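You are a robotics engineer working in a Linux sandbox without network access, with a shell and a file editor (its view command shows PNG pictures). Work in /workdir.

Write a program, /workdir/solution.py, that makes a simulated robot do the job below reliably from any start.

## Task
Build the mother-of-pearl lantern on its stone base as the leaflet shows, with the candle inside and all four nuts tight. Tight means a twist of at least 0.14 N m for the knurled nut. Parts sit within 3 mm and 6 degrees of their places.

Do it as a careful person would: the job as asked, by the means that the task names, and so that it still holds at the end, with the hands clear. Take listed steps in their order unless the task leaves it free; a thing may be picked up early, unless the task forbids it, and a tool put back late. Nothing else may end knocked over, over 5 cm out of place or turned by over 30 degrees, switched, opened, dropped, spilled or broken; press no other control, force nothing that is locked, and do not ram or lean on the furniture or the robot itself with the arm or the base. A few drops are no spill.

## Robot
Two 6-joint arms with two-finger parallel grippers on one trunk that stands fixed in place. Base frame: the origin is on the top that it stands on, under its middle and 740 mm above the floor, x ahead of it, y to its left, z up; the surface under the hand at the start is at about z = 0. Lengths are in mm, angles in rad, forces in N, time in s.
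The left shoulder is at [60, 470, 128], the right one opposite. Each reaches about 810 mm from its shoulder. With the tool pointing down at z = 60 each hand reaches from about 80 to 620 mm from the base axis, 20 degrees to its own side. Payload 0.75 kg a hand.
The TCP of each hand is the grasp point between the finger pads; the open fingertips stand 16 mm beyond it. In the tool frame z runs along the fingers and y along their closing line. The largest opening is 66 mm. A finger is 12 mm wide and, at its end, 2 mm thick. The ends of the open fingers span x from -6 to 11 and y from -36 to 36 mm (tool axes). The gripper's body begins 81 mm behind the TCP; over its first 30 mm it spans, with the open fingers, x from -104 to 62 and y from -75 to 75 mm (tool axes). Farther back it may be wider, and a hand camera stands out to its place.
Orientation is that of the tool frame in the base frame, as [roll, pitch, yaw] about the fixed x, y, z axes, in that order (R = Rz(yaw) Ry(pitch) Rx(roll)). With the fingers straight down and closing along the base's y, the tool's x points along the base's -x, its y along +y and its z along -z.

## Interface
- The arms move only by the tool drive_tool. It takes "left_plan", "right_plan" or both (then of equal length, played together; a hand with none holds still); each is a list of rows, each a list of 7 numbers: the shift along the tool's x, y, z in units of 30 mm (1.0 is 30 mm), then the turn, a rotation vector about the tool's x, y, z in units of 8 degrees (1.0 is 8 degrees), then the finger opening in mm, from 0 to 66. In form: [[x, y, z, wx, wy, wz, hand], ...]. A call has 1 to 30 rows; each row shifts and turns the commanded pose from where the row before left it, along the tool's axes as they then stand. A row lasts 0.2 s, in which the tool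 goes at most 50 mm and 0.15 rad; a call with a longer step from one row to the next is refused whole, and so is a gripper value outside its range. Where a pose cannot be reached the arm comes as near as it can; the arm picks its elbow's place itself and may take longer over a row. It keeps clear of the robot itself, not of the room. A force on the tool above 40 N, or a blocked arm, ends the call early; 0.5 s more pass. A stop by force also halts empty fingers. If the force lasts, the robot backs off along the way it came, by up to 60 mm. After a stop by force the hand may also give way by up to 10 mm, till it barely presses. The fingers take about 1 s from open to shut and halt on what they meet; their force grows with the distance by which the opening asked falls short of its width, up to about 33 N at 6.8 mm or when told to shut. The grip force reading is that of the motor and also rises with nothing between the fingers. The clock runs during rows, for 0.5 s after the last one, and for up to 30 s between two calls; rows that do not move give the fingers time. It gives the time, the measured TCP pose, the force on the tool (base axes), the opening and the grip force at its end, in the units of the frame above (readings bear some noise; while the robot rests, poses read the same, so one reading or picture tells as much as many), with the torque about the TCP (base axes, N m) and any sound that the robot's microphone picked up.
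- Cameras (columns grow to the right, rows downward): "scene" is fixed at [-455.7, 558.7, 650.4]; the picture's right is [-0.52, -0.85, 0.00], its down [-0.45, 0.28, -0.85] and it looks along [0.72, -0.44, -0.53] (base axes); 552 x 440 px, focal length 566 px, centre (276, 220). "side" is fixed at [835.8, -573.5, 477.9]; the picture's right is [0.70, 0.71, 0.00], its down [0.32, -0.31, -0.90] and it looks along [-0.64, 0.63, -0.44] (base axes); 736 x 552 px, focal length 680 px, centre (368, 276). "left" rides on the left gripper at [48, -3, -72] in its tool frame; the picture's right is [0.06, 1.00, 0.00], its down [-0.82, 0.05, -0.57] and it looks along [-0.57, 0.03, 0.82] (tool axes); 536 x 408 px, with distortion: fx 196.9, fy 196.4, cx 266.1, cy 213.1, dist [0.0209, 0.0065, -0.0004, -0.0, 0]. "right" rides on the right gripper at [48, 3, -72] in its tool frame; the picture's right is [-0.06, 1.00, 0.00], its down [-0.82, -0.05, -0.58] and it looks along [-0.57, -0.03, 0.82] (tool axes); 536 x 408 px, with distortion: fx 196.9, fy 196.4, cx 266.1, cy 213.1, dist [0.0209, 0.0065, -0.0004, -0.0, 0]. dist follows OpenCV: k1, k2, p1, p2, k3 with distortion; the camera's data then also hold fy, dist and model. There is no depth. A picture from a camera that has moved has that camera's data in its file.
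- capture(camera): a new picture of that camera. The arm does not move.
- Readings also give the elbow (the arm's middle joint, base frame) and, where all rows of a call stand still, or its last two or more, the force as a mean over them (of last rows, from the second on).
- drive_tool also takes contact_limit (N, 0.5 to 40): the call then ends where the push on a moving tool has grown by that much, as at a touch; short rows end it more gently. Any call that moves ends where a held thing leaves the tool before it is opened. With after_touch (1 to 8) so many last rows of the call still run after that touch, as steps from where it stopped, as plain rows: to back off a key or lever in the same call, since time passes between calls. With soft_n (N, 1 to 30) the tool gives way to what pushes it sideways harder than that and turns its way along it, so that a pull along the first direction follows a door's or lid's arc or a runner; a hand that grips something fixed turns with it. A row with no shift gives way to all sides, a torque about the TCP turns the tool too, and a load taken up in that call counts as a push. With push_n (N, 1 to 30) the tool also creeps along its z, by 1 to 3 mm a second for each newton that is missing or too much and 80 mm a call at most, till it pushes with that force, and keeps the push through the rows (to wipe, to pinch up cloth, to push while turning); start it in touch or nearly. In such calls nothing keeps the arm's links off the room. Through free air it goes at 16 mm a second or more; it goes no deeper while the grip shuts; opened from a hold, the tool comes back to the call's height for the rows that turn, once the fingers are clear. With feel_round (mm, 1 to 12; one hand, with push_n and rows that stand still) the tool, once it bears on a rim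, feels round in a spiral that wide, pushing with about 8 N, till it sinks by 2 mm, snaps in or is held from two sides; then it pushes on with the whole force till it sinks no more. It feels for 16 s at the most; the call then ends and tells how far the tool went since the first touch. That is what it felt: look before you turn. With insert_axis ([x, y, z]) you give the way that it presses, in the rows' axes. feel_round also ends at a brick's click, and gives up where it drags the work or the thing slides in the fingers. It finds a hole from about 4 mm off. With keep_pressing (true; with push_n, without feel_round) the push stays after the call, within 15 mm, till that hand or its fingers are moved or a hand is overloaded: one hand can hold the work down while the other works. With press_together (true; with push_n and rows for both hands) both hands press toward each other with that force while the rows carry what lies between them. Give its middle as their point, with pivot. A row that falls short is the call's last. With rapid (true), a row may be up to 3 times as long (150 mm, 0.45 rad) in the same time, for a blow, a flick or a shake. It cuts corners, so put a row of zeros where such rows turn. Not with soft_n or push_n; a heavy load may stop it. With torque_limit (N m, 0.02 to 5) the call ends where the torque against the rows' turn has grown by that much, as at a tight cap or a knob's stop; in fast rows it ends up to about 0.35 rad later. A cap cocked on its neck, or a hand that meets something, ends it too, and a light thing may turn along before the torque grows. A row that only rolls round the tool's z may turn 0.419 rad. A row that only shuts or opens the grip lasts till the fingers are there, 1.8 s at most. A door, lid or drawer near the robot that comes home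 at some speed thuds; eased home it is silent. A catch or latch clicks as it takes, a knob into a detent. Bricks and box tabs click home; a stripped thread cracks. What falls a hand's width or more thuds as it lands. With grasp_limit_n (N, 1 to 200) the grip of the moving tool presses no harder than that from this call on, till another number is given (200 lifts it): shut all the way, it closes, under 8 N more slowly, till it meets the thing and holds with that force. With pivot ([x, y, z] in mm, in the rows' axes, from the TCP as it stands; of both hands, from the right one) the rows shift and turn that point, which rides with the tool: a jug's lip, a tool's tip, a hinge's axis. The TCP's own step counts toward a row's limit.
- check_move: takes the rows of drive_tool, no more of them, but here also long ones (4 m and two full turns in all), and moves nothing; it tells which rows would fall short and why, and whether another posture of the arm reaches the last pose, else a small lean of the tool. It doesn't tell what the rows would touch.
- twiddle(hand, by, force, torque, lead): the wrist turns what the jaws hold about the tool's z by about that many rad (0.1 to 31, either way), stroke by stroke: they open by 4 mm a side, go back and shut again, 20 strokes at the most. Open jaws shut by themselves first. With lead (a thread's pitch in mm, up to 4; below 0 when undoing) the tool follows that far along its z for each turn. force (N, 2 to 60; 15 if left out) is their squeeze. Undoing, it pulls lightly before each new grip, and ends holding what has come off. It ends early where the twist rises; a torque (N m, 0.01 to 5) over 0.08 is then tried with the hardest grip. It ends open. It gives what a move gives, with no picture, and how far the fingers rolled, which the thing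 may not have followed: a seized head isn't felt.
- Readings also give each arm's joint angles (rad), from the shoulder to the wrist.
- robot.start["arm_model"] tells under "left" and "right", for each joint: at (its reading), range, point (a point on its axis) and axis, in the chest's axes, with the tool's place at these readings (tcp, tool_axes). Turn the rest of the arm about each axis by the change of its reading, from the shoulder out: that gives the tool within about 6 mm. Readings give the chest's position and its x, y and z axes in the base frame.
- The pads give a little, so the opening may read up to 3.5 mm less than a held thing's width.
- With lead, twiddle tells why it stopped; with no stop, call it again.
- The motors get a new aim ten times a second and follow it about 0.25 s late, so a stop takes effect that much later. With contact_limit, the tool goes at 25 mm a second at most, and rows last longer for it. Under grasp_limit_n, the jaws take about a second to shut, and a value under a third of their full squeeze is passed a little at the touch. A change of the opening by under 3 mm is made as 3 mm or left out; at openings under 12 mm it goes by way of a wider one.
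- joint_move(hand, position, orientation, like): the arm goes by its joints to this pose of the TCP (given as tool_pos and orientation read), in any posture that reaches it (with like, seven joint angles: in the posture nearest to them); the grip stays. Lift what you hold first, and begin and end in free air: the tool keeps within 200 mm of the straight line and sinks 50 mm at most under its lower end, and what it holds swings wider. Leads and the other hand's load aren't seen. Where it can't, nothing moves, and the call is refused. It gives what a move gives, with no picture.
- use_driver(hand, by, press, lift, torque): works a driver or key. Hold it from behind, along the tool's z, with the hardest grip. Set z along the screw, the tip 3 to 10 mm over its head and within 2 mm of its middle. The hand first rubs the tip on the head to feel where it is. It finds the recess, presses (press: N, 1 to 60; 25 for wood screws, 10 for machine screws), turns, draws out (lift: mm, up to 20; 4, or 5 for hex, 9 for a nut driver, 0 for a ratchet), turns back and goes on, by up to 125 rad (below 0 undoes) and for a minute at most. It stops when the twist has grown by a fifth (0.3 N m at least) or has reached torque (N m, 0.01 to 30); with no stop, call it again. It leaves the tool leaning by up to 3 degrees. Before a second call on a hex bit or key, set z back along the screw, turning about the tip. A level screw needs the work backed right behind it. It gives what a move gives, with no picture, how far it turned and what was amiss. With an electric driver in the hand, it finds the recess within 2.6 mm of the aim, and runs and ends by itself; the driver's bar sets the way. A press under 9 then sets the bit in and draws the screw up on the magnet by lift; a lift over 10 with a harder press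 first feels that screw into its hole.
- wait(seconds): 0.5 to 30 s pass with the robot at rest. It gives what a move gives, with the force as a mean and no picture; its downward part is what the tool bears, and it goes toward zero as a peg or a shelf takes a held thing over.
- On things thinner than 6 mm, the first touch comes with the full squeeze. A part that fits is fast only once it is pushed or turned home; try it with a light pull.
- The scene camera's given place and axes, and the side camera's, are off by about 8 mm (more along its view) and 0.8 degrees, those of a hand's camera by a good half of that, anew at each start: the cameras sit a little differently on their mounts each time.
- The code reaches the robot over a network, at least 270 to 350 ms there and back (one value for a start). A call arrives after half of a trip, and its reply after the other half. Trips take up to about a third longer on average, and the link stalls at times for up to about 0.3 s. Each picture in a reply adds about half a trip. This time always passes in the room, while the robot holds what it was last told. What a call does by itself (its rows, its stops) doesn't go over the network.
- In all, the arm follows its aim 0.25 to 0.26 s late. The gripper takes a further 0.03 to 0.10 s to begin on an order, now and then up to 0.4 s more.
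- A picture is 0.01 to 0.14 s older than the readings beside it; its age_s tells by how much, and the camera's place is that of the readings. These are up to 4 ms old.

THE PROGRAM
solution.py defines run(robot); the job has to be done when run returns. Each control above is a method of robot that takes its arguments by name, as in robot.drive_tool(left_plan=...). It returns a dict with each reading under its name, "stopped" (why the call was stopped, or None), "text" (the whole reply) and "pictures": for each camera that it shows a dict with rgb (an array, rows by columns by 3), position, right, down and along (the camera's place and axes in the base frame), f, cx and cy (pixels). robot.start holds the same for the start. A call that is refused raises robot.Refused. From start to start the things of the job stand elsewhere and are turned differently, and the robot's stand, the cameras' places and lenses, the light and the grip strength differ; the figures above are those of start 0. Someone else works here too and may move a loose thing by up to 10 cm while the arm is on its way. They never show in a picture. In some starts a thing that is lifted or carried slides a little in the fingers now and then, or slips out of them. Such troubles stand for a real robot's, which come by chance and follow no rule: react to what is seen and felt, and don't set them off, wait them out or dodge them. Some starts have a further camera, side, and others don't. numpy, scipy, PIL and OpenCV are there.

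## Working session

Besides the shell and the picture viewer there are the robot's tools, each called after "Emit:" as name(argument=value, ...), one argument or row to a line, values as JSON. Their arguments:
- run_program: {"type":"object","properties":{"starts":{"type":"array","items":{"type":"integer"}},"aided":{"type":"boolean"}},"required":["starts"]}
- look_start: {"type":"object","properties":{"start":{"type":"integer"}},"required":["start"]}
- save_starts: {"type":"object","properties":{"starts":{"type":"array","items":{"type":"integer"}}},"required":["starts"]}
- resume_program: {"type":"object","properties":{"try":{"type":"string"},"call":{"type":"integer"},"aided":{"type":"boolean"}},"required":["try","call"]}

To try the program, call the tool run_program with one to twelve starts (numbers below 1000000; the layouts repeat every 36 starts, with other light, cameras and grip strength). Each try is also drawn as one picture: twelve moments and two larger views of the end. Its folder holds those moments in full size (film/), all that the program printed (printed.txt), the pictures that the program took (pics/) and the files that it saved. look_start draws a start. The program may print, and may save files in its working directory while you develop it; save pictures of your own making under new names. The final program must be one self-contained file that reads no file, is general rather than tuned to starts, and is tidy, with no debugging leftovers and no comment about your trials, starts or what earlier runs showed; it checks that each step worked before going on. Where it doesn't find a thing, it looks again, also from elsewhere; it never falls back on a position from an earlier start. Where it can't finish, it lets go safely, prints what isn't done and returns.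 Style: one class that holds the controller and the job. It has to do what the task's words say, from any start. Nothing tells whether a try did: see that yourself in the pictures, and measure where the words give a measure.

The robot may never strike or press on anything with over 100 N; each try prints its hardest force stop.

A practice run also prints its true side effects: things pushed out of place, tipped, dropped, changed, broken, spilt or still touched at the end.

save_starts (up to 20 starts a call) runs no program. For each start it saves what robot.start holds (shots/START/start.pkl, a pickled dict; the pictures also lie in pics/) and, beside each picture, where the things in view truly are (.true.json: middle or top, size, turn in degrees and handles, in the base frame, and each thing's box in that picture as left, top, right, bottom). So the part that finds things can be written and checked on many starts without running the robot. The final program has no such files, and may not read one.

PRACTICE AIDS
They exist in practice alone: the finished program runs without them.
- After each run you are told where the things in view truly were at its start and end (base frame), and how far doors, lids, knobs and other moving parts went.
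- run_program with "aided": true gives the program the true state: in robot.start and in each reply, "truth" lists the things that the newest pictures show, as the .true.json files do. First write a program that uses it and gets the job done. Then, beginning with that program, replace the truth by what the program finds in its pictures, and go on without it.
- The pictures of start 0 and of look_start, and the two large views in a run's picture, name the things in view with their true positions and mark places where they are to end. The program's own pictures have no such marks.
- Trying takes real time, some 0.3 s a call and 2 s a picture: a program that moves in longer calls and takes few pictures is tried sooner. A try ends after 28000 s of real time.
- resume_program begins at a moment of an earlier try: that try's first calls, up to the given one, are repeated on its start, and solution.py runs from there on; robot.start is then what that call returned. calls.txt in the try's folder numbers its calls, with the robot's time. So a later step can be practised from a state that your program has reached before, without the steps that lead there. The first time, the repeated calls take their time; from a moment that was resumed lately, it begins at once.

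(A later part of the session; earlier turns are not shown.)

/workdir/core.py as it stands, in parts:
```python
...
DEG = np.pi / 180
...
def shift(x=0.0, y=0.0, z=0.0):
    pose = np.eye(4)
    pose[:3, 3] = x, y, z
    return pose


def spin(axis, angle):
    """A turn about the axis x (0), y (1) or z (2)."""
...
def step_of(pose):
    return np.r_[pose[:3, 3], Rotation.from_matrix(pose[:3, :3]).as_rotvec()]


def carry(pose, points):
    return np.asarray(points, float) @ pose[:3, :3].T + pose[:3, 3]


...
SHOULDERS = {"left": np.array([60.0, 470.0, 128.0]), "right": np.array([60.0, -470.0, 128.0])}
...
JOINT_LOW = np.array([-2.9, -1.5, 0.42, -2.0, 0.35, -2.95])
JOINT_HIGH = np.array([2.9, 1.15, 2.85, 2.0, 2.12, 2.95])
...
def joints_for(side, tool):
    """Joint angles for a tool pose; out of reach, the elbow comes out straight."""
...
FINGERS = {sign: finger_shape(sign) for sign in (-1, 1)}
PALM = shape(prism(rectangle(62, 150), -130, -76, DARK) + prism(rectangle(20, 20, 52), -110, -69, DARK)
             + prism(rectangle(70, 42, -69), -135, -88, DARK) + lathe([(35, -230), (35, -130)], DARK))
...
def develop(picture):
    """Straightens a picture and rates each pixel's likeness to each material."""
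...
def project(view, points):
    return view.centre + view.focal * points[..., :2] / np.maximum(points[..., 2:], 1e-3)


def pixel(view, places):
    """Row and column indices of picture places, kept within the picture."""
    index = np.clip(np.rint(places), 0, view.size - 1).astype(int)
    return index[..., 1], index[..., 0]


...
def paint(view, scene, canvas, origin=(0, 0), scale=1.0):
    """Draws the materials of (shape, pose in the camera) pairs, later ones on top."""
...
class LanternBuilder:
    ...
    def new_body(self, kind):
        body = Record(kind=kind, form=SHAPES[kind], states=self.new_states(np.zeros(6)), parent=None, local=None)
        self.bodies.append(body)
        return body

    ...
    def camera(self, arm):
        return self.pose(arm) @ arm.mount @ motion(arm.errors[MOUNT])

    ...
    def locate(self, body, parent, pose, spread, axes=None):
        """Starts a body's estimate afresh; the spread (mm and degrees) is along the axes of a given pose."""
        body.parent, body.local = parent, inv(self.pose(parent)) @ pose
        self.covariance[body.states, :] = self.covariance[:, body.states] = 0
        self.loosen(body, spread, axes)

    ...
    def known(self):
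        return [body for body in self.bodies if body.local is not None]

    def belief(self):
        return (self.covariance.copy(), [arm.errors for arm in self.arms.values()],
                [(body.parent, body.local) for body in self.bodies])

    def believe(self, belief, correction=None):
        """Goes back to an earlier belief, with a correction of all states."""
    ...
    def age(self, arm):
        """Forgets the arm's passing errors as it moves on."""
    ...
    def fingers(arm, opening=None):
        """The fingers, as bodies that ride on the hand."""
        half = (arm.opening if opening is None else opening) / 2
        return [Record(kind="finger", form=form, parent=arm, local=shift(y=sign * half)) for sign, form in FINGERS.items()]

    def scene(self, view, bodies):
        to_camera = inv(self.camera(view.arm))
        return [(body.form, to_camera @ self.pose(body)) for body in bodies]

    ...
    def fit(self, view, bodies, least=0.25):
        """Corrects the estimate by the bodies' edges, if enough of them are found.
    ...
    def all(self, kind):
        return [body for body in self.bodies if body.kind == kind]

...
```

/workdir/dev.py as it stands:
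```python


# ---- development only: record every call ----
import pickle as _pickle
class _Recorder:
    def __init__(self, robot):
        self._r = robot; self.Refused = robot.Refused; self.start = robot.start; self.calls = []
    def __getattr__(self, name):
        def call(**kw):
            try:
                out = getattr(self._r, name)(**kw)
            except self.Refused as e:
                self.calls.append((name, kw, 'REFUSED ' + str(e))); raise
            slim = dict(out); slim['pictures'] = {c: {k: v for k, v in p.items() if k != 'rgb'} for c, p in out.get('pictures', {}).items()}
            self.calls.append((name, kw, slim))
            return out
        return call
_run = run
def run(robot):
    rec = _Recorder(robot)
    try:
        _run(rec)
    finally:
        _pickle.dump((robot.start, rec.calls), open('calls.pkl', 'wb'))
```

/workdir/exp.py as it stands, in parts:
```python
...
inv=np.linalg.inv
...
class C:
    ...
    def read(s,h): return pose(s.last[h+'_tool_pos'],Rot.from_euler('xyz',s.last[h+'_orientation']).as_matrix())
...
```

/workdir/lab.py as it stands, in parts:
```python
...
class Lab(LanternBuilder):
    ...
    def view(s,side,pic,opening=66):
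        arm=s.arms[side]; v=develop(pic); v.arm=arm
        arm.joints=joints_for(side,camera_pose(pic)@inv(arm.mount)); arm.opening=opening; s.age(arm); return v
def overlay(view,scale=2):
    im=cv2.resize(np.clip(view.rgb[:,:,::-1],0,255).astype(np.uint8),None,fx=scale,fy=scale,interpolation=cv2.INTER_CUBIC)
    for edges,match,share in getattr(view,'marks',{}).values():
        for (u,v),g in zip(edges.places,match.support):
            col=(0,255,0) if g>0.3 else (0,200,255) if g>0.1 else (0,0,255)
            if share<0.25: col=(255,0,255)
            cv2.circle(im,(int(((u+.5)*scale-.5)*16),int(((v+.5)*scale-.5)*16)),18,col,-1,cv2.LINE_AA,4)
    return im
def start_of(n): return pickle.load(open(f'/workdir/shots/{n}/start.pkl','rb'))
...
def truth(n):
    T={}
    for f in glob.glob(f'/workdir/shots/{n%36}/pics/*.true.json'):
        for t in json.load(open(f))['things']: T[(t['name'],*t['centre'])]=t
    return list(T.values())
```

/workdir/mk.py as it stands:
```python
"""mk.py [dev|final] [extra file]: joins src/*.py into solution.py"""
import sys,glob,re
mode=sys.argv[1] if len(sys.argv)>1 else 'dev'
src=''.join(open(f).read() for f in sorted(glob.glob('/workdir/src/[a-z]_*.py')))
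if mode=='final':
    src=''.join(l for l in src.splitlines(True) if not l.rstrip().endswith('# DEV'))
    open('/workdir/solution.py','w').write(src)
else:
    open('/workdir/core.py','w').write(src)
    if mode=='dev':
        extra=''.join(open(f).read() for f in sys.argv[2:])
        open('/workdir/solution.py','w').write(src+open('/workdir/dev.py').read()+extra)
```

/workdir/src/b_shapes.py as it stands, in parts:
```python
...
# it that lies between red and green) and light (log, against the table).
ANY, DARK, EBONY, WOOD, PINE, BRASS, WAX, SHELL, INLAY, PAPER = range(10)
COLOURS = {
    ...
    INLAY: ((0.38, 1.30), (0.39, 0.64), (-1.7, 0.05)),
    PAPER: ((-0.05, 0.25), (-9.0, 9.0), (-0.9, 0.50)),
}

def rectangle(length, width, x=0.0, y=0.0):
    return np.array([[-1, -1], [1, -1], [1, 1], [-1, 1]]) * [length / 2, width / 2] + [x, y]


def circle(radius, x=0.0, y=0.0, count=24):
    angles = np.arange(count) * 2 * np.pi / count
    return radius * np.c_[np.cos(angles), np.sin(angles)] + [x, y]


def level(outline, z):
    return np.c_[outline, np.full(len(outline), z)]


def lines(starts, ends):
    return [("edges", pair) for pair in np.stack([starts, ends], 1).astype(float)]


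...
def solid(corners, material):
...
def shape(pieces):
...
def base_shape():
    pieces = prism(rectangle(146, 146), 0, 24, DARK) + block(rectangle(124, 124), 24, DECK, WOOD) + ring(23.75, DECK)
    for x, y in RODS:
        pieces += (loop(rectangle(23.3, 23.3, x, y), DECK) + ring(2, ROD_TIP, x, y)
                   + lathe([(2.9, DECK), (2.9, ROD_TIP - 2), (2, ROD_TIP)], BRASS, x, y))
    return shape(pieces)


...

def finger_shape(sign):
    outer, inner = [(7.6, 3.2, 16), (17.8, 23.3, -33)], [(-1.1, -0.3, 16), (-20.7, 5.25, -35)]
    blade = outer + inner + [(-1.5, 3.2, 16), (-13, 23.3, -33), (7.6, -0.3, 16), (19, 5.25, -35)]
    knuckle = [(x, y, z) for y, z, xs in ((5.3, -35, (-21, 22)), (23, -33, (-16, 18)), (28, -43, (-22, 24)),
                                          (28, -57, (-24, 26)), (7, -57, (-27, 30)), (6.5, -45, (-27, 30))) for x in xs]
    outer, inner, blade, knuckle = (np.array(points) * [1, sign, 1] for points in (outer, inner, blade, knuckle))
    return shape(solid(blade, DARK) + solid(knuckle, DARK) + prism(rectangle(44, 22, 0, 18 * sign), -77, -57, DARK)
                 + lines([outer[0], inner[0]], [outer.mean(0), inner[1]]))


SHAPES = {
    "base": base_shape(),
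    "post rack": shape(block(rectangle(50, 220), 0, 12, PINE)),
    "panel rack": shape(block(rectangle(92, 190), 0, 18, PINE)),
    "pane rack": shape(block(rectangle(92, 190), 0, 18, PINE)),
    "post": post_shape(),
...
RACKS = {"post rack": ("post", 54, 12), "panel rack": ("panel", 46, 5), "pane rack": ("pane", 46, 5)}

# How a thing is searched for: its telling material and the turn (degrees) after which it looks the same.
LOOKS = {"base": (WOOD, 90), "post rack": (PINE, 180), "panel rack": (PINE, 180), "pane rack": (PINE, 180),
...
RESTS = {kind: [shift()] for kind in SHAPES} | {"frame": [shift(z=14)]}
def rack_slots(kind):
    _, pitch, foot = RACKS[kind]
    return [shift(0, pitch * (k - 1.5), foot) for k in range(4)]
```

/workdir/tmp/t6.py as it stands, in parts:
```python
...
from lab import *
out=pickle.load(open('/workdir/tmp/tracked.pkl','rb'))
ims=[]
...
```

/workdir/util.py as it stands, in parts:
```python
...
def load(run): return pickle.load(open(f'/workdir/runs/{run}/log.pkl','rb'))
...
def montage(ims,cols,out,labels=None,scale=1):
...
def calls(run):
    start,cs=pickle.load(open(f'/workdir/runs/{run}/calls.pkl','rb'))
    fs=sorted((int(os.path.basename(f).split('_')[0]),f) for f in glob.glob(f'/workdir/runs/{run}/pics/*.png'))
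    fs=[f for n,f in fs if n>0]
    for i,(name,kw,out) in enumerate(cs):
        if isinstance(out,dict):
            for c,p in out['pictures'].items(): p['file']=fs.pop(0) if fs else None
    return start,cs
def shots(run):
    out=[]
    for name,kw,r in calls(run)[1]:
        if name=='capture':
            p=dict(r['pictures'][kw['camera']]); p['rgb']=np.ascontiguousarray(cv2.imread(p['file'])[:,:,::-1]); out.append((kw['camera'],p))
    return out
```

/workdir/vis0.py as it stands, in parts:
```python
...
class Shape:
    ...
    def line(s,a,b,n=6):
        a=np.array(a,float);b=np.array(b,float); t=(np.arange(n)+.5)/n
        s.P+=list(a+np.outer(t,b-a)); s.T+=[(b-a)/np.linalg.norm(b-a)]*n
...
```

View /workdir/tmp/a.jpg

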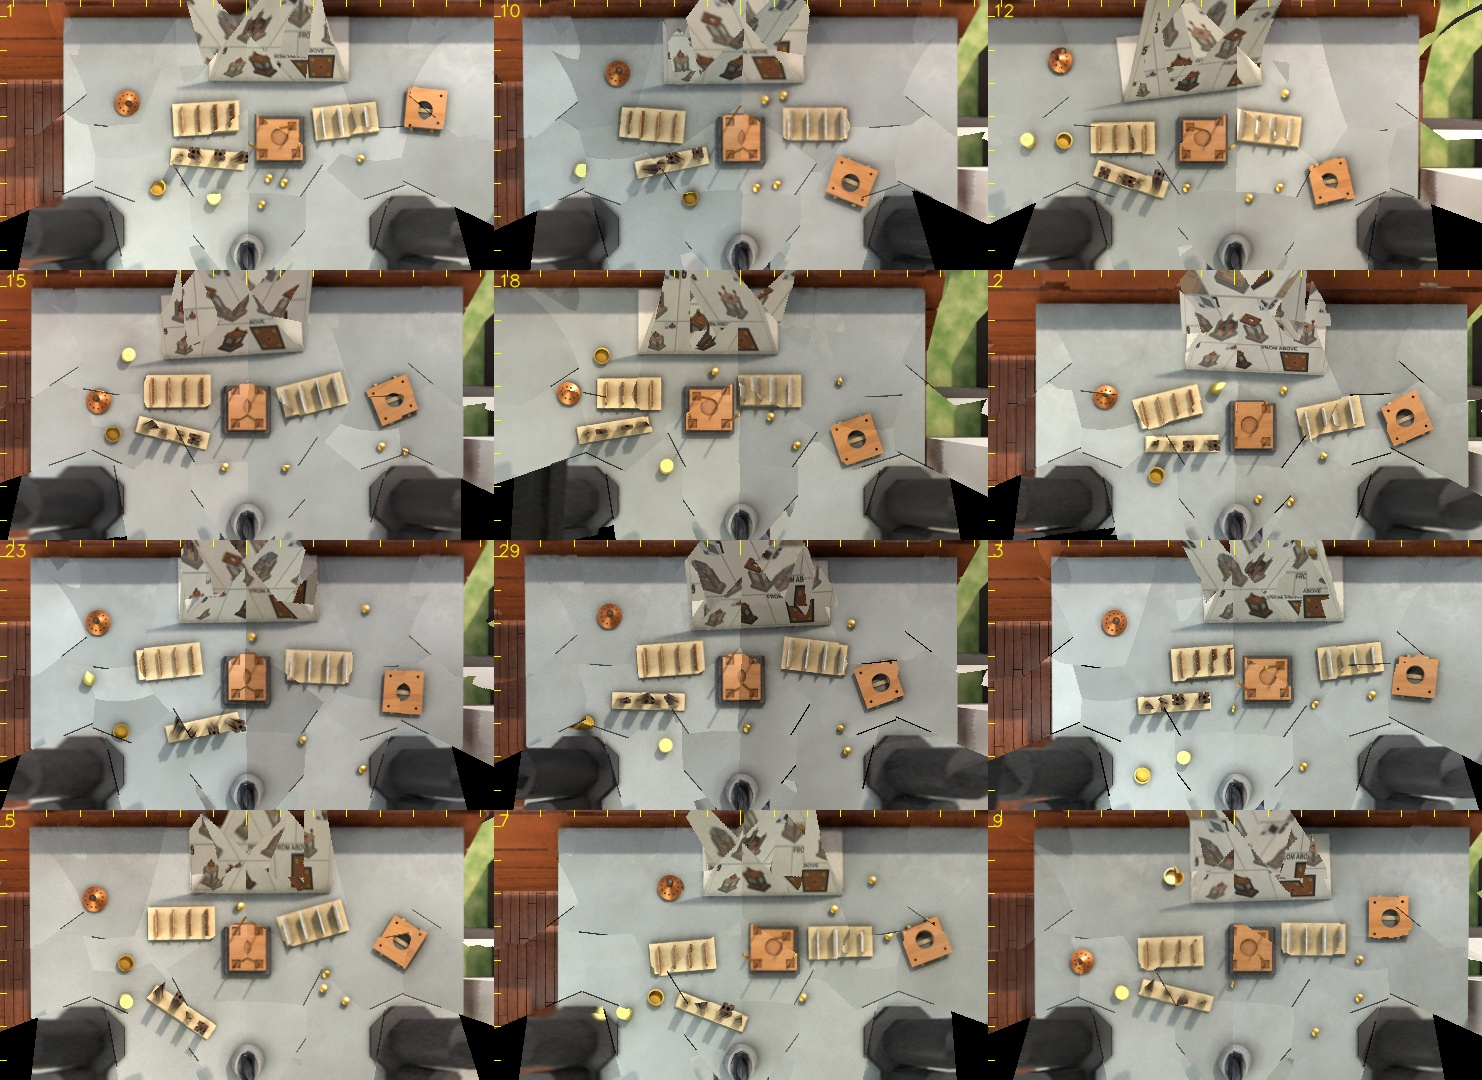

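```bash
cd /workdir; cat > tmp/t7.py <<'EOF'
import sys; sys.path.insert(0,'/workdir')
from lab import *
from scipy.optimize import minimize
out=pickle.load(open('/workdir/tmp/tracked.pkl','rb'))
def prep(run):
    W=[]
    for (c,p),r in zip(shots(run),out[run][0]):
        v=develop(p); v.T=r.T
        v.fm=cv2.dilate(paint(v,[(FINGERS[s],f) for s,f in zip((-1,1),r.fingers)],np.zeros(v.valid.shape,np.uint8)),np.ones((9,9))); del v.likeness
        v.g=cv2.GaussianBlur(np.log(v.rgb.mean(2).clip(0)+8),(0,0),1.5); v.g=v.g-cv2.GaussianBlur(v.g,(0,0),12); W.append(v)
    return W
def rect(v,T,us,ws,img):
    P=carry(T,np.stack([0*us,us,ws],-1)); Q=carry(inv(v.T),P); uv=project(v,Q).astype(np.float32)
    ok=(Q[...,2]>20)&(uv>3).all(-1)&(uv<v.size-4).all(-1)&(v.fm[pixel(v,uv)]==0)
    d=v.T[:3,3]-P
    return cv2.remap(img,uv,None,cv2.INTER_LINEAR),ok,abs(d@T[:3,0])/norm(d,axis=-1)**2
ims=[]
for run,x,y in (('009_start15',500,40),('009_start5',500,-40)):
    W=prep(run); ws,us=np.meshgrid(np.arange(300,10,-3.),np.arange(170,-170,-3.),indexing='ij')
    pose=lambda a:shift(a[0],y)@spin(2,a[1]*DEG)@spin(1,a[2]*DEG)
    def cost(a):
        R=[rect(v,pose(a),us,ws,v.g) for v in W]; I=np.array([r[0] for r in R]); M=np.array([r[1] for r in R]); n=M.sum(0)
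        m=(I*M).sum(0)/np.maximum(n,1); return (((I-m)**2*M).sum())/((I**2*M*(n>1)).sum())
    a=min((minimize(cost,[x,yw,24],method='Nelder-Mead',options=dict(initial_simplex=[[x,yw,24],[x+10,yw,24],[x,yw+3,24],[x,yw,27]],maxfev=120)) for yw in (-3,3)),key=lambda r:r.fun); print(a.x,a.fun)
    ws,us=np.meshgrid(np.arange(420,-30,-.6),np.arange(250,-250,-.6),indexing='ij'); best=np.zeros(us.shape); im=np.zeros(us.shape+(3,),np.uint8)
    for v in W:
        I,ok,w=rect(v,pose(a.x),us,ws,v.rgb); s=ok&(w>best); im[s]=I[s][:,::-1].clip(0,255); best[s]=w[s]
    for w in range(0,420,50): cv2.line(im,(0,int((420-w)/.6)),(14,int((420-w)/.6)),(0,255,255)); cv2.putText(im,str(w),(16,int((420-w)/.6)),0,.4,(0,255,255))
    for u in range(-200,201,50): cv2.line(im,(int((250-u)/.6),735),(int((250-u)/.6),750),(0,255,255)); cv2.putText(im,str(u),(int((250-u)/.6),732),0,.4,(0,255,255))
    ims.append(im)
montage(ims,2,'/workdir/tmp/a.jpg')
EOF
python tmp/t7.py
```

```text
[490.91   3.26  30.14] 0.09805102931618137
[497.28   0.29  29.71] 0.10291359804961688
```

View /workdir/tmp/a.jpg

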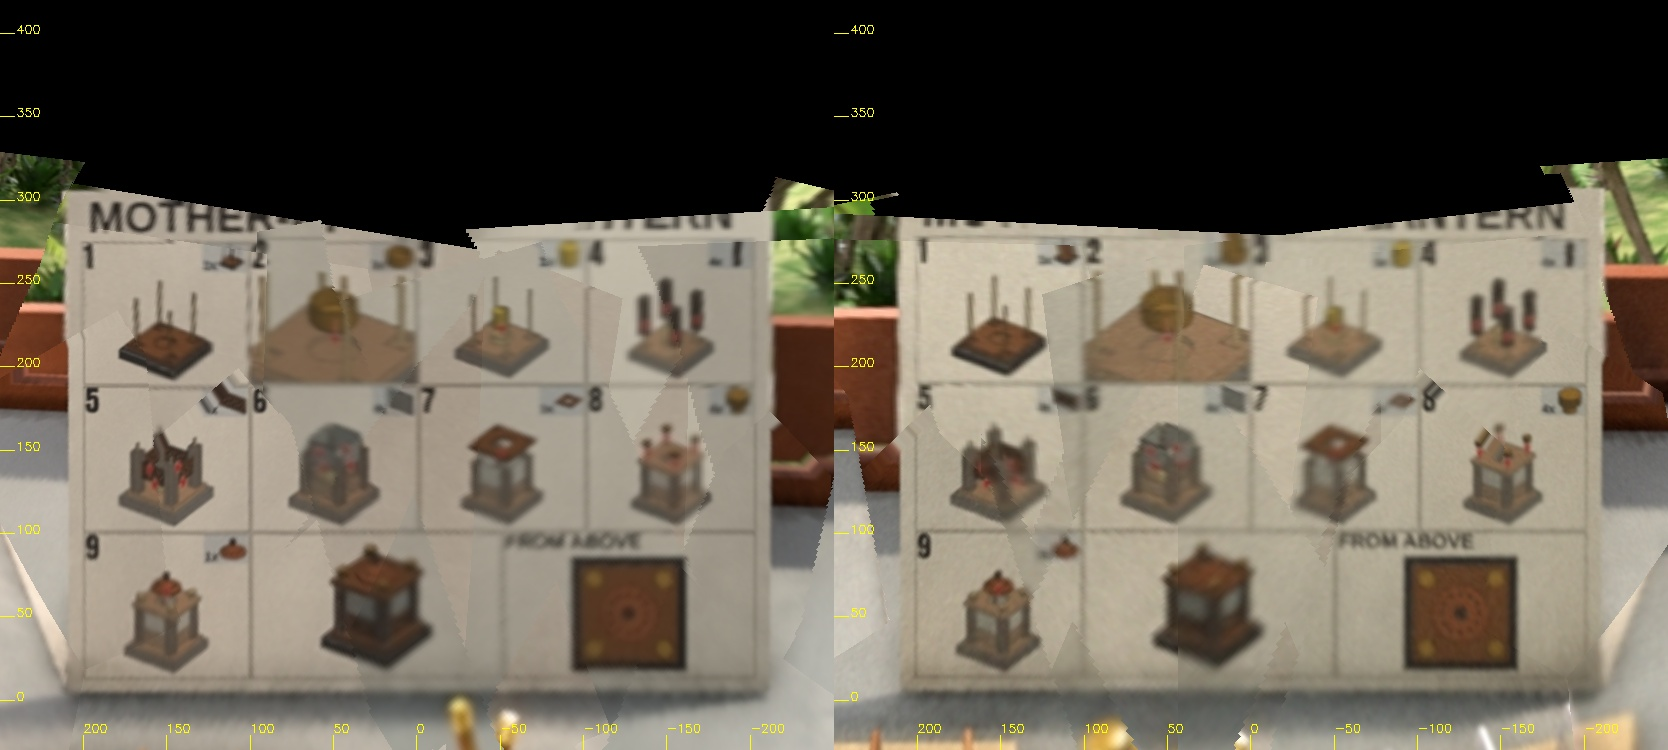

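```bash
cd /workdir; python - <<'EOF'
s=open('src/b_shapes.py').read()
s=s.replace("ANY, DARK, EBONY, WOOD, PINE, BRASS, WAX, SHELL, INLAY, PAPER = range(10)","ANY, DARK, EBONY, WOOD, PINE, BRASS, WAX, SHELL, INLAY, PAPER, PRINT = range(11)")
s=s.replace("    PAPER: ((-0.05, 0.25), (-9.0, 9.0), (-0.9, 0.50)),\n","    PAPER: ((0.00, 0.26), (-9.0, 9.0), (-0.75, 0.40)),\n    PRINT: ((-0.10, 1.30), (-9.0, 9.0), (-3.0, -0.70)),\n")
s=s.replace('''def finger_shape(sign):''','''def leaflet_shape():
    """A board that leans back, on its props, with the two dark drawings of its bottom row."""
    def on_board(outline, depth):
        return carry(spin(1, 30 * DEG), np.c_[np.full(len(outline), depth), outline])

    board, drawings = rectangle(421, 301, 0, 155.5), [rectangle(68, 66.5, -125, 52), circle(31, 26, 52, 6)]
    pieces = solid(np.vstack([on_board(board, 0), level(rectangle(190, 421, 100), 0)]), PAPER)
    for outline in drawings:
        pieces += solid(np.vstack([on_board(outline, -0.3), on_board(outline, 0)]), PRINT)
    for outline in (board, drawings[0]):
        pieces += lines(on_board(outline, -0.3), np.roll(on_board(outline, -0.3), -1, 0))
    return shape(pieces)


def finger_shape(sign):''')
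s=s.replace('''    "base": base_shape(),
''','''    "base": base_shape(),
    "leaflet": leaflet_shape(),
''')
a=s.index('# How a thing is searched for'); b=s.index('RESTS =')
s=s[:a]+'''# How a thing is searched for: its telling material and the turns (degrees) to begin with; a round thing has one.
QUARTER, HALF = (0, 22, 45, 68), range(0, 180, 20)
LOOKS = {"base": (WOOD, QUARTER), "leaflet": (PRINT, (-12, 0, 12)), "post rack": (PINE, HALF),
         "panel rack": (PINE, HALF), "pane rack": (PINE, HALF), "frame": (WOOD, QUARTER), "cowl": (WOOD, (0,)),
         "candle": (WAX, (0,)), "cup": (BRASS, (0,)), "nut": (BRASS, (0,)),
         "post": (EBONY, QUARTER), "panel": (INLAY, HALF), "pane": (SHELL, HALF)}
'''+s[b:]
open('src/b_shapes.py','w').write(s)
EOF
cat > src/e_seeing.py <<'EOF'

    def all(self, kind):
        return [body for body in self.bodies if body.kind == kind]

    def group(self, body):
        """A body with all that stands in it."""
        return [body] + [child for child in self.known() if child.parent is body]

    def stand(self, body, pose, spread, turn):
        """Notes a thing as standing on the table; a rack is taken to be full."""
        is_round = len(LOOKS[body.kind][1]) == 1 and abs(pose[2, 2]) > 0.99
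        self.locate(body, None, pose, [spread, spread, 0, 0, 0, 0 if is_round else turn])
        if body.kind in RACKS:
            for part, slot in zip(self.all(RACKS[body.kind][0]), rack_slots(body.kind)):
                self.locate(part, body, pose @ slot, [0.5, 0.5, 0, 0.3, 0.3, 0.5])

    def revisit(self, view):
        """Puts the estimate of an arm back to where it took a picture."""
        view.arm.joints, view.arm.opening = view.joints, view.opening
        self.age(view.arm)

    def sightings(self, view, kind):
        """The poses on the table in which a kind of thing best explains what is left of a picture."""
        members = [(SHAPES[kind], shift())]
        if kind in RACKS:
            members += [(SHAPES[RACKS[kind][0]], slot) for slot in rack_slots(kind)]
        search = Record(members=members, telling=LOOKS[kind][0], to_camera=inv(self.camera(view.arm)),
                        corners=np.vstack([carry(slot, form.corners) for form, slot in members]))
        search.evidence, search.free = unexplained(view, self.scene(view, self.known() + self.fingers(view.arm)))
        found = []
        for rest in RESTS[kind]:
            turns = LOOKS[kind][1] if abs(rest[2, 2]) > 0.99 else range(0, 360, 30)
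            found += best_poses(view, search, rest, np.array(turns) * DEG)
        return found

    def discover(self, views, body):
        """Tries to find a thing anywhere in some pictures, and to confirm it by its edges in all of them."""
        found = []
        for view in views:
            self.revisit(view)
            found += [(worth, pose, view) for worth, pose in self.sightings(view, body.kind)]
            if sum(worth > 0.7 for worth, _, _ in found) > 1:
                break
        before = self.belief()
        for worth, pose, first in sorted(found, key=lambda sighting: -sighting[0])[:5]:
            if worth < 0.3:
                break
            self.stand(body, pose, 6, 4)
            shares = []
            for view in [first] + [view for view in views if view is not first]:
                self.revisit(view)
                shares.append(self.fit(view, self.group(body)))
            self.note("discover", body.kind, pose[:3, 3].round(), "worth %.2f" % worth, [s and round(float(s), 2) for s in shares])  # DEV
            if (shares[0] or 0) > 0.25 and np.median([share for share in shares if share is not None]) > 0.2:
                return True
            self.believe(before)
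        return False
EOF
cat >> src/c_pictures.py <<'EOF'


BORDER = 60


def unexplained(view, scene):
    """At half size and with a border: how much each pixel speaks for each material, and where nothing known is."""
    size = tuple(view.size // 2)
    free = (cv2.dilate(paint(view, scene, np.zeros(size[::-1], np.uint8), 0.5, 0.5), np.ones((3, 3))) == 0) & view.valid[::2, ::2]
    evidence = np.array([1.6 * cv2.resize(layer, size, interpolation=cv2.INTER_AREA) - 0.6 for layer in view.likeness])
    return np.pad(evidence * free, ((0, 0), (BORDER, BORDER), (BORDER, BORDER))), np.pad(free, BORDER)


def rate_pose(view, search, pose):
    """How well a thing in a pose covers its materials and no more, up to 1."""
    pose = search.to_camera @ pose
    places = project(view, carry(pose, search.corners)) / 2 + BORDER
    left, top = np.clip(places.min(0) - 3, 0, np.array(search.free.shape[::-1]) - 1).astype(int)
    right, bottom = np.clip(places.max(0) + 5, (left + 1, top + 1), search.free.shape[::-1]).astype(int)
    drawn = paint(view, [(form, pose @ slot) for form, slot in search.members],
                  np.zeros((bottom - top, right - left), np.uint8), (np.array([left, top]) - BORDER) * 2 + 0.5, 0.5)
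    window, free = search.evidence[:, top:bottom, left:right], search.free[top:bottom, left:right]
    sums = np.bincount(drawn.ravel(), np.take_along_axis(window, drawn[None], 0).ravel(), len(window))
    counts = np.bincount(drawn[free], minlength=len(window))
    counts[search.telling] = np.count_nonzero(drawn == search.telling)
    if counts[search.telling] < 6:
        return -1.0
    roots = np.sqrt(counts[1:])
    around = (cv2.dilate(drawn, np.ones((5, 5))) > 0) & (drawn == 0)
    spilt = np.maximum(window[search.telling][around], 0).sum() / max(around.sum(), 1)
    return (sums[1:] / np.maximum(roots, 1)).sum() / roots.sum() - 0.7 * spilt


def best_poses(view, search, rest, turns):
    """The best rated poses of a thing that rests on the table in a given way."""
    def pose_at(place):
        return shift(*place[:2]) @ spin(2, place[2]) @ rest

    def climb(place, worth):
        stride = np.array([grid / 2, grid / 2, 7 * DEG])
        while stride[0] > 1:
            tries = [place + sign * step for step in np.diag(stride)[:3 if len(turns) > 1 else 2] for sign in (-1, 1)]
            rates = [rate_pose(view, search, pose_at(other)) for other in tries]
            if max(rates) > worth + 1e-3:
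                worth, place = max(rates), tries[int(np.argmax(rates))]
            else:
                stride = stride / 2
        return worth, pose_at(place)

    form = search.members[0][0]
    mark = max((piece for piece in form.solids if piece.material == search.telling), key=lambda piece: piece.radius)
    grid = float(np.clip(mark.radius / 3, 7, 22))
    spots = np.mgrid[-20:720:grid, -740:740:grid].reshape(2, -1).T
    marks = carry(search.to_camera, level(spots, carry(rest, mark.centre)[2]))
    rows, columns = pixel(view, project(view, marks))
    smooth = cv2.blur(np.maximum(search.evidence[search.telling], 0), (int(grid / 2) | 1,) * 2)
    spots = spots[(smooth[rows // 2 + BORDER, columns // 2 + BORDER] > 0.3) & (marks[:, 2] > 60) & (norm(marks, axis=1) < 600)
                  & (rows % (view.size[1] - 1) > 0) & (columns % (view.size[0] - 1) > 0)]
    seeds = np.reshape([(*(spot - carry(spin(2, turn) @ rest, mark.centre)[:2]), turn)
                        for spot in spots for turn in turns], (-1, 3))
    rates = np.array([rate_pose(view, search, pose_at(seed)) for seed in seeds])
    found = []
    while len(found) < 4 and len(seeds) and rates.max() > 0.05:
        seed = seeds[rates.argmax()]
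        found.append(climb(seed, rates.max()))
        rates[norm(seeds[:, :2] - seed[:2], axis=1) < 1.5 * grid] = -1
    return found
EOF
python mk.py core
python - <<'EOF'
s=open('/workdir/lab.py').read()
s=s.replace("arm.opening=opening; s.age(arm); return v","arm.opening=opening; v.joints=arm.joints; v.opening=opening; s.age(arm); return v")
open('/workdir/lab.py','w').write(s)
EOF
cat > tmp/t2.py <<'EOF'
import sys; sys.path.insert(0,'/workdir')
from lab import *
def go(run,verbose=False):
    start,_=calls(run); L=Lab(start); L.note=(lambda *a:print('  ',*a)) if verbose else (lambda *a:None)
    for k in ['base','leaflet','post rack','panel rack','pane rack','frame','cowl','candle','cup']+['nut']*4+['post','panel','pane']*4: L.new_body(k)
    V=[]
    for i,(c,p) in enumerate(shots(run)):
        v=L.view(c,p); L.fit(v,L.fingers(v.arm)); V.append(v)
    for b in L.bodies:
        if b.local is None and b.kind not in('post','panel','pane'):
            t=time.time(); ok=L.discover(V,b)
            if verbose: print(b.kind,ok,'%.1fs'%(time.time()-t))
    return L,V
if __name__=='__main__':
    L,V=go(sys.argv[1],True)
    for b in L.known():
        if b.parent is None: print(b.kind,L.pose(b)[:3,3],np.degrees(step_of(L.pose(b))[5]).round(1))
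    montage([overlay(V[i],1) for i in (0,1,2,3,4,6,9,10,11,12,13,15)],4,'tmp/a.jpg',scale=.85)
EOF
time python tmp/t2.py 009_start7
```

```text
   discover base [340. -91.   0.] worth 0.64 [0.66, 0.52, 0.61, 0.39, 0.47, 0.62, None, 0.52, None, 0.69, 0.65, 0.6, 0.72, None, None, 0.79, None, None]
base True 2.1s
   discover leaflet [493. -98.   0.] worth 0.78 [0.69, 0.61, 0.62, 0.58, 0.59, None, 0.6, 0.63, 0.61, 0.68, 0.71, 0.57, 0.67, 0.67, None, 0.55, None, 0.5]
leaflet True 0.3s
   discover post rack [148.  92.   0.] worth 0.70 [0.57, 0.43, 0.61, 0.53, None, None, None, None, None, 0.49, 0.65, 0.62, 0.62, None, None, 0.84, None, 0.74]
post rack True 0.8s
   discover panel rack [316. 176.   0.] worth 0.70 [0.61, 0.57, 0.6, 0.64, None, None, None, None, None, 0.69, 0.72, 0.74, 0.68, None, None, 0.7, None, 0.68]
panel rack True 0.7s
   discover pane rack [ 358. -300.    0.] worth 0.74 [0.52, 0.51, 0.53, 0.65, 0.64, None, 0.49, 0.47, 0.65, 0.44, 0.52, 0.5, 0.5, None, None, None, None, None]
pane rack True 0.7s
   discover frame [ 355. -550.   14.] worth 0.74 [0.63, None, None, None, None, 0.72, 0.71, 0.65, 0.64, 0.78, 0.7, 0.76, 0.8, None, None, None, None, None]
frame True 0.2s
   discover cowl [514. 214.   0.] worth 0.76 [0.83, 0.68, 0.61, 0.79, 0.7, None, None, None, None, None, 0.77, 0.72, 0.87, 0.83, None, 0.76, 0.78, 0.79]
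cowl True 0.2s
   discover candle [140. 343.   0.] worth 0.85 [0.81, None, 0.65, 0.71, None, None, None, None, None, None, None, None, None, None, None, None, None, None]
candle True 0.2s
   discover cup [185. 255.   0.] worth 0.81 [0.82, None, 0.56, None, None, None, None, None, None, None, None, 0.78, 0.36, None, None, 0.71, None, 0.61]
cup True 0.2s
   discover nut [ 454. -274.    0.] worth 0.59 [0.54, 0.51, 0.6, 0.43, 0.56, 0.49, None, 0.47, 0.5, 0.44, 0.53, 0.57, 0.62, None, None, None, None, None]
nut True 0.3s
   discover nut [ 186. -185.    0.] worth 0.47 [0.46, None, 0.49, 0.53, 0.57, None, None, 0.48, None, None, 0.68, 0.7, None, None, None, None, None, None]
nut True 0.3s
   discover nut [ 372. -439.    0.] worth 0.43 [0.5, None, None, None, None, None, None, 0.5, 0.57, None, None, None, None, None, None, None, None, None]
nut True 0.2s
   discover nut [ 540. -395.    0.] worth 0.31 [0.44, None, None, None, 0.5, 0.34, 0.5, None, 0.49, 0.55, 0.59, 0.59, 0.68, None, None, None, None, None]
nut True 0.2s
base [ 331.44 -100.42    0.  ] 0.0
leaflet [491.3  -97.36   0.  ] 0.4
post rack [147.03  88.55   0.  ] 159.2
panel rack [313.78 174.43   0.  ] 5.0
pane rack [ 357.13 -298.45    0.  ] 1.1
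frame [ 356.24 -550.8    14.  ] 20.8
cowl [516.44 214.33   0.  ] 0.0
candle [140.1  342.22   0.  ] 0.0
cup [185.47 255.4    0.  ] 0.0
nut [ 452.22 -276.69    0.  ] 0.0
nut [ 186.34 -187.55    0.  ] 0.0
nut [ 371.69 -441.      0.  ] 0.0
nut [ 538.67 -394.62    0.  ] 0.0
real	0m7.877s
user	0m7.503s
sys	0m0.337s
```

```bash
cd /workdir; cat > tmp/t8.py <<'EOF'
import sys; sys.path[:0]=['/workdir','/workdir/tmp']
from t2 import *
out=pickle.load(open('/workdir/tmp/tracked.pkl','rb'))
for run in out:
    L,V=go(run); ref=dict(out[run][1]); s=''
    for b in L.bodies:
        if b.kind in('post','panel','pane'): continue
        if b.local is None: s+=' NO-'+b.kind
        elif b.kind in ref: s+=' %.1f'%norm(L.pose(b)[:2,3]-ref[b.kind][:2,3])
        else: s+=' %s(%.0f,%.0f)'%(b.kind[0],*L.pose(b)[:2,3])
    print(run[9:],s)
    print('     false:',' '.join('%s %.2f'%(k,max([-1]+[w for v in V for w,p in (L.revisit(v) or L.sightings(v,k))])) for k in ('frame','cowl','candle','cup','nut')),flush=True)
EOF
time python tmp/t8.py
```

```text
1  0.9 l(504,-95) 0.9 1.1 0.8 NO-frame 1.5 0.8 0.9 n(205,-112) n(218,-67) n(276,-343) n(136,-46)
     false: frame 0.65 cowl 0.41 candle 0.26 cup -1.00 nut -1.00
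10  2.7 l(494,21) 3.6 3.8 2.1 1.1 4.8 NO-candle 3.3 n(446,-76) n(460,-129) n(188,-49) n(197,-108)
     false: frame 0.66 cowl 0.39 candle 0.88 cup -1.00 nut 0.30
12  2.3 l(465,127) 2.7 2.8 2.6 2.1 4.2 NO-candle 3.5 n(188,145) n(189,-132) n(153,-45) n(465,-151)
     false: frame 0.56 cowl 0.17 candle 0.81 cup -1.00 nut 0.63
15  1.6 l(494,40) 1.8 2.2 2.0 2.3 2.3 2.4 2.2 n(159,-115) n(160,69) n(225,-403) NO-nut
     false: frame 0.63 cowl 0.41 candle 0.70 cup -1.00 nut -1.00
18  1.4 l(497,98) 1.8 1.8 1.8 1.9 2.1 1.1 2.2 n(226,-168) n(309,-91) n(417,-299) n(445,83)
     false: frame 0.57 cowl 0.51 candle 0.68 cup -1.00 nut -1.00
2  1.1 l(442,-59) 1.4 1.4 1.8 2.0 1.5 1.2 1.3 n(59,-171) n(68,-73) n(392,-149) n(191,-266)
     false: frame 0.71 cowl 0.47 candle 0.48 cup -1.00 nut -1.00
23  0.9 l(501,-4) 1.0 1.4 1.1 1.1 2.3 NO-candle 1.6 n(457,-22) n(149,-165) n(65,-342) n(542,-356)
     false: frame 0.66 cowl 0.47 candle 0.87 cup -1.00 nut 0.12
29  2.6 l(488,-61) 3.4 3.5 2.3 1.4 4.1 3.5 NO-cup n(193,-22) n(190,-301) n(219,460) n(501,-335)
     false: frame 0.73 cowl 0.43 candle 0.67 cup -1.00 nut 0.50
3  1.1 l(503,-116) 1.5 1.7 2.2 2.1 1.3 1.6 1.9 n(289,-410) n(246,6) n(266,-240) n(75,-206)
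     false: frame 0.63 cowl 0.47 candle 0.29 cup -1.00 nut -1.00
5  0.5 l(497,-40) 1.0 0.9 0.8 0.6 1.4 1.2 1.1 n(458,27) n(211,-230) n(264,-237) n(175,-294)
     false: frame 0.62 cowl 0.41 candle 0.73 cup -1.00 nut -1.00
7  1.0 l(491,-97) 1.2 1.1 0.9 1.5 1.4 1.0 1.1 n(452,-277) n(186,-188) n(372,-441) n(539,-395)
     false: frame 0.65 cowl 0.39 candle 0.22 cup -1.00 nut -1.00
9  2.6 l(473,-77) 2.8 2.6 2.7 NO-frame 3.3 2.8 3.2 n(189,-372) n(301,-373) n(226,8) n(84,-241)
     false: frame 0.68 cowl 0.45 candle 0.56 cup -1.00 nut -1.00
real	2m25.111s
user	2m23.442s
sys	0m1.025s
```

```bash
cd /workdir; python - <<'EOF'
s=open('src/b_shapes.py').read()
s=s.replace("INLAY, PAPER, PRINT = range(11)","INLAY, PAPER, PRINT, TABLE = range(12)")
s=s.replace("(-3.0, -0.70)),\n","(-3.0, -0.70)),\n    TABLE: ((-0.40, 0.20), (-9.0, 9.0), (-1.1, 0.50)),\n")
open('src/b_shapes.py','w').write(s)
s=open('src/c_pictures.py').read()
a=s.index("    around = (cv2.dilate(drawn"); b=s.index("def best_poses")
s=s[:a]+'''    around = (cv2.dilate(drawn, np.ones((7, 7))) > 0) & (cv2.dilate(drawn, np.ones((3, 3))) == 0)
    bare = window[TABLE][around].sum() / max(around.sum(), 1)
    return (sums[1:] / np.maximum(roots, 1)).sum() / roots.sum() - 0.45 * (1 - bare)


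'''+s[b:]
s=s.replace("places.min(0) - 3, 0,","places.min(0) - 4, 0,").replace("places.max(0) + 5, (left","places.max(0) + 6, (left")
s=s.replace('"""How well a thing in a pose covers its materials and no more, up to 1."""','"""How well a thing in a pose covers its materials, with bare table around it; up to 1."""')
open('src/c_pictures.py','w').write(s)
EOF
python mk.py core; for r in 10 23 29 15; do python tmp/t2.py 009_start$r | grep -v "^[a-z ]* \[" | sed 's/None, //g' ; done
```

```text
base True 1.7s
leaflet True 5.4s
post rack True 2.3s
panel rack True 1.6s
pane rack True 1.2s
frame True 0.2s
cowl True 0.2s
candle True 0.2s
cup True 0.2s
nut True 0.3s
nut True 0.2s
nut True 0.2s
nut True 0.2s
base True 1.3s
leaflet True 4.7s
post rack True 2.4s
panel rack True 1.8s
pane rack True 1.1s
frame True 0.2s
cowl True 0.3s
candle True 0.2s
cup True 0.1s
nut True 0.2s
nut True 0.2s
nut True 0.2s
nut True 0.2s
base True 1.4s
leaflet True 4.4s
post rack True 2.1s
panel rack True 1.7s
pane rack True 1.0s
frame True 0.2s
cowl True 0.3s
candle True 0.1s
cup False 0.1s
nut True 0.2s
nut True 0.2s
nut True 0.3s
nut True 0.3s
base True 1.4s
leaflet True 4.3s
post rack True 2.0s
panel rack True 1.4s
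pane rack True 0.5s
frame True 0.2s
cowl True 0.3s
candle True 0.2s
cup True 0.2s
nut True 0.2s
nut True 0.2s
nut True 0.2s
nut False 0.1s
```

```bash
cd /workdir; python tmp/t2.py 009_start15 | grep discover | sed 's/None, //g';  python tmp/t2.py 009_start29 | grep discover | sed 's/None, //g'; python -c "
from lab import *
print([t['centre'] for t in truth(29) if 'cup' in t['name']])"
```

```text
   discover base [321.   5.   0.] worth 0.40 [0.5, 0.46, 0.6, 0.49, 0.55, 0.6, 0.7, 0.51, 0.55, 0.63, 0.61, 0.63]
   discover leaflet [497.  39.   0.] worth 0.50 [0.66, 0.58, 0.54, 0.38, 0.63, 0.69, 0.61, 0.37, 0.65, 0.57, 0.4, 0.64, 0.51, 0.44, 0.52]
   discover post rack [266. 225.   0.] worth 0.73 [0.64, 0.66, 0.52, 0.44, 0.58, 0.76, 0.61, 0.53, 0.47, 0.59, 0.73]
   discover panel rack [390. 210.   0.] worth 0.88 [0.72, 0.59, 0.6, 0.62, 0.7, 0.71, 0.7, 0.65, 0.58, 0.5, 0.69, 0.49]
   discover pane rack [ 376. -196.    0.] worth 0.80 [0.69, 0.47, 0.45, 0.55, 0.6, 0.58, 0.58, 0.48, 0.48, 0.45, 0.46, 0.45, None]
   discover frame [ 364. -438.   14.] worth 0.71 [0.54, 0.48, 0.56, 0.66, 0.69, 0.74, 0.66, 0.57, 0.71, None]
   discover cowl [361. 446.   0.] worth 0.80 [0.8, 0.66, 0.69, 0.69, 0.76, 0.47, 0.79, 0.74]
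   discover candle [496. 362.   0.] worth 0.87 [0.83, 0.7, 0.64, 0.65, 0.65, 0.41, 0.64, 0.72, 0.66]
   discover cup [262. 402.   0.] worth 0.90 [0.83, 0.48, 0.53, 0.81, 0.63, 0.78]
   discover nut [ 157. -115.    0.] worth 0.57 [0.63, 0.65, 0.59, 0.62, 0.6, 0.64, 0.57, None]
   discover nut [ 225. -404.    0.] worth 0.53 [0.71, 0.54, 0.55, 0.57, None]
   discover nut [160.  70.   0.] worth 0.50 [0.52, 0.55, 0.6, 0.62, 0.6, 0.59, 0.64, 0.61, None]
   discover base [328.  -3.   0.] worth 0.56 [0.56, 0.71, 0.69, 0.72, 0.71, 0.75, 0.5, 0.51, 0.57, 0.59, 0.6, 0.68]
   discover leaflet [499. -62.   0.] worth 0.53 [0.67, 0.6, 0.47, 0.64, 0.73, 0.65, 0.63, 0.62, 0.66, 0.66, 0.38, 0.67, 0.69, 0.44, 0.39]
   discover post rack [270. 276.   0.] worth 0.72 [0.67, 0.74, 0.53, 0.58, 0.57, 0.55, 0.57, 0.52, 0.72, 0.66]
   discover panel rack [397. 210.   0.] worth 0.89 [0.69, 0.64, 0.63, 0.66, 0.71, 0.68, 0.67, 0.61, 0.55, 0.47, 0.6, 0.55]
   discover pane rack [ 404. -226.    0.] worth 0.81 [0.69, 0.55, 0.54, 0.63, 0.51, 0.65, 0.68, 0.53, 0.47, 0.44, 0.46, 0.45, None]
   discover frame [ 321. -416.   14.] worth 0.71 [0.73, 0.6, 0.65, 0.69, 0.75, 0.72, 0.72, 0.71, None]
   discover cowl [525. 394.   0.] worth 0.82 [0.83, 0.73, 0.78, 0.75, 0.8, 0.71, 0.87, 0.73, 0.76]
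   discover candle [136. 233.   0.] worth 0.73 [0.72, 0.61, 0.85, 0.61, 0.66, None]
   discover nut [194. -19.   0.] worth 0.70 [0.7, 0.63, 0.62, 0.75, 0.61, 0.6, 0.59, 0.62, None]
   discover nut [ 188. -299.    0.] worth 0.64 [0.7, 0.67, 0.59, 0.69, None]
   discover nut [218. 455.   0.] worth 0.52 [0.17, 0.37, 0.33, None]
   discover nut [218. 455.   0.] worth 0.52 [0.19, 0.37, 0.34, None]
   discover nut [ 500. -336.    0.] worth 0.51 [0.61, 0.68, 0.57, 0.62, 0.58, 0.61, 0.46, 0.35, 0.42, 0.51, None]
   discover nut [218. 455.   0.] worth 0.52 [0.21, 0.37, 0.33, None]
   discover nut [218. 455.   0.] worth 0.52 [0.21, 0.37, 0.34, None]
   discover nut [ 120. -316.    0.] worth 0.50 [0.67, 0.57, 0.74, None]
[[203.0, 461.0, 10.0]]
```

```bash
cd /workdir; cat > tmp/t9.py <<'EOF'
import sys; sys.path[:0]=['/workdir','/workdir/tmp']
from lab import *
L=Lab(start_of(0)); arm=L.arms['right']; v=develop(start_of(0)['pictures']['right'])
print([ (j['range']) for j in start_of(0)['arm_model']['right']['joints']] if 'joints' in start_of(0)['arm_model']['right'] else start_of(0)['arm_model']['right'])
fm=cv2.dilate(paint(v,[(f.form,inv(arm.mount)@f.local) for f in L.fingers(arm)],np.zeros(v.valid.shape,np.uint8)),np.ones((15,15)))
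G=np.mgrid[20:650:20,-680:60:20].reshape(2,-1).T.astype(float); d=norm(G-[60,-470],axis=1)
G=G[(d>120)&(d<640)&(norm(G,axis=1)>70)&~((G[:,0]>520)&(G[:,1]>-90))]
def pose(r,az,z,tilt,roll):
    return shift(*SHOULDERS['right'][:2])@spin(2,az*DEG)@shift(r,0,z)@spin(1,np.pi-tilt*DEG)@spin(2,roll*DEG)
def cover(c):
    T=pose(*c); q=joints_for('right',T)
    if (q<JOINT_LOW+.1).any() or (q>JOINT_HIGH-.1).any(): return None
    H=np.vstack([carry(T,PALM.corners),T[:3,3]])
    if (H[:,0]>400+.577*H[:,2]).any() or norm(H[:,:2],axis=1).min()<80: return None
    C=T@arm.mount; ok=np.ones(len(G),bool)
    for off in circle(35,count=6):
        Q=carry(inv(C),level(G+off,15)); uv=project(v,Q); ok&=(Q[:,2]>50)&(uv>12).all(1)&(uv<v.size-12).all(1)&(fm[pixel(v,uv)]==0)
    return ok&(norm(G-C[:2,3],axis=1)<330)
old=[(440,62,280,0,0),(400,80,260,0,25),(250,80,280,-10,0),(440,40,280,-10,-30),(440,10,280,0,0),(420,-15,240,15,20),(250,25,280,0,0),(250,-20,250,0,0),(300,20,250,0,0)]
n=sum(cover(c).astype(int) for c in old if cover(c) is not None); print('old',(n>0).mean(),(n>1).mean())
C={c:cover(c) for c in itertools.product((180,250,330,400,450),range(-80,110,10),(270,),(-25,-10,0,15),(0,45,-45))}; C={c:m for c,m in C.items() if m is not None}; print(len(C))
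S=[]
def val(S):
    n=sum(C[c].astype(int) for c in S); return (n>0).mean()*3+(n>1).mean()+.2*(n>2).mean()
for N in (7,8,9):
    while len(S)<N: S.append(max(C,key=lambda c:val(S+[c])))
    for it in range(3):
        for i in range(N): S[i]=max(C,key=lambda c:val(S[:i]+S[i+1:]+[c]))
    n=sum(C[c].astype(int) for c in S); print(N,(n>0).mean(),(n>1).mean(),sorted(S,key=lambda c:-c[1]),G[n==0][:8].tolist())
EOF
python tmp/t9.py
```

```text
{'at': [0.90338, 0.28414, 0.0, 1.20759, 0.0007, 1.66347, 0.90024], 'range': [[-3.05433, 3.05433], [-1.81514, 1.22173], [0.0, 0.0], [0.03491, 3.10669], [-3.05433, 3.05433], [-1.8326, 2.19911], [-3.05433, 3.05433]], 'point': [[60.0, -470.0, -48.0], [60.0, -470.0, 0.0], [60.0, -470.0, 0.0], [147.4, -359.0, 271.3], [270.8, -202.4, 287.1], [332.5, -124.1, 295.0], [331.6, -125.2, 190.3]], 'axis': [[0.0, 0.0, 1.0], [-0.7854, 0.6189, 0.0], [0.0, 0.0, 0.0], [-0.7854, 0.6189, 0.0], [0.617, 0.783, 0.079], [-0.7855, 0.6189, 0.0008], [-0.009, -0.0102, -0.9999]], 'slides': [False, False, False, False, False, False, False], 'tcp': [330.8, -126.2, 95.3], 'tool_axes': [[-1.0, -0.0025, 0.0083], [-0.0026, 0.9999, -0.0102], [-0.0082, -0.0102, -0.9999]]}
old 0.8484848484848485 0.533724340175953
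734
7 0.9843597262952102 0.7556207233626588 [(250, 100, 270, -10, 45), (330, 50, 270, -10, 0), (330, 50, 270, -10, -45), (450, 30, 270, 15, 0), (330, 10, 270, -10, 45), (400, 0, 270, 0, 45), (180, -30, 270, -10, 0)] [[20.0, -620.0], [20.0, -600.0], [20.0, -160.0], [60.0, 40.0], [80.0, 20.0], [80.0, 40.0], [160.0, -680.0], [180.0, -680.0]]
8 0.9872922776148583 0.8621700879765396 [(250, 100, 270, -10, 45), (330, 50, 270, -10, 0), (330, 50, 270, -10, -45), (450, 30, 270, 15, 0), (400, 30, 270, 0, 0), (330, 0, 270, -10, 45), (400, 0, 270, 0, 45), (180, -30, 270, -10, 0)] [[20.0, -620.0], [20.0, -600.0], [20.0, -160.0], [60.0, 40.0], [80.0, 20.0], [80.0, 40.0], [500.0, -20.0], [520.0, -40.0]]
9 0.9941348973607038 0.9051808406647116 [(330, 80, 270, -10, 45), (330, 60, 270, -10, -45), (330, 50, 270, -10, 0), (330, 50, 270, -10, -45), (450, 30, 270, 15, 0), (400, 10, 270, -10, 45), (250, 0, 270, 0, 45), (400, 0, 270, 0, 45), (180, -30, 270, -10, 0)] [[20.0, -620.0], [20.0, -600.0], [500.0, -680.0], [500.0, -20.0], [520.0, -680.0], [520.0, -40.0]]
```

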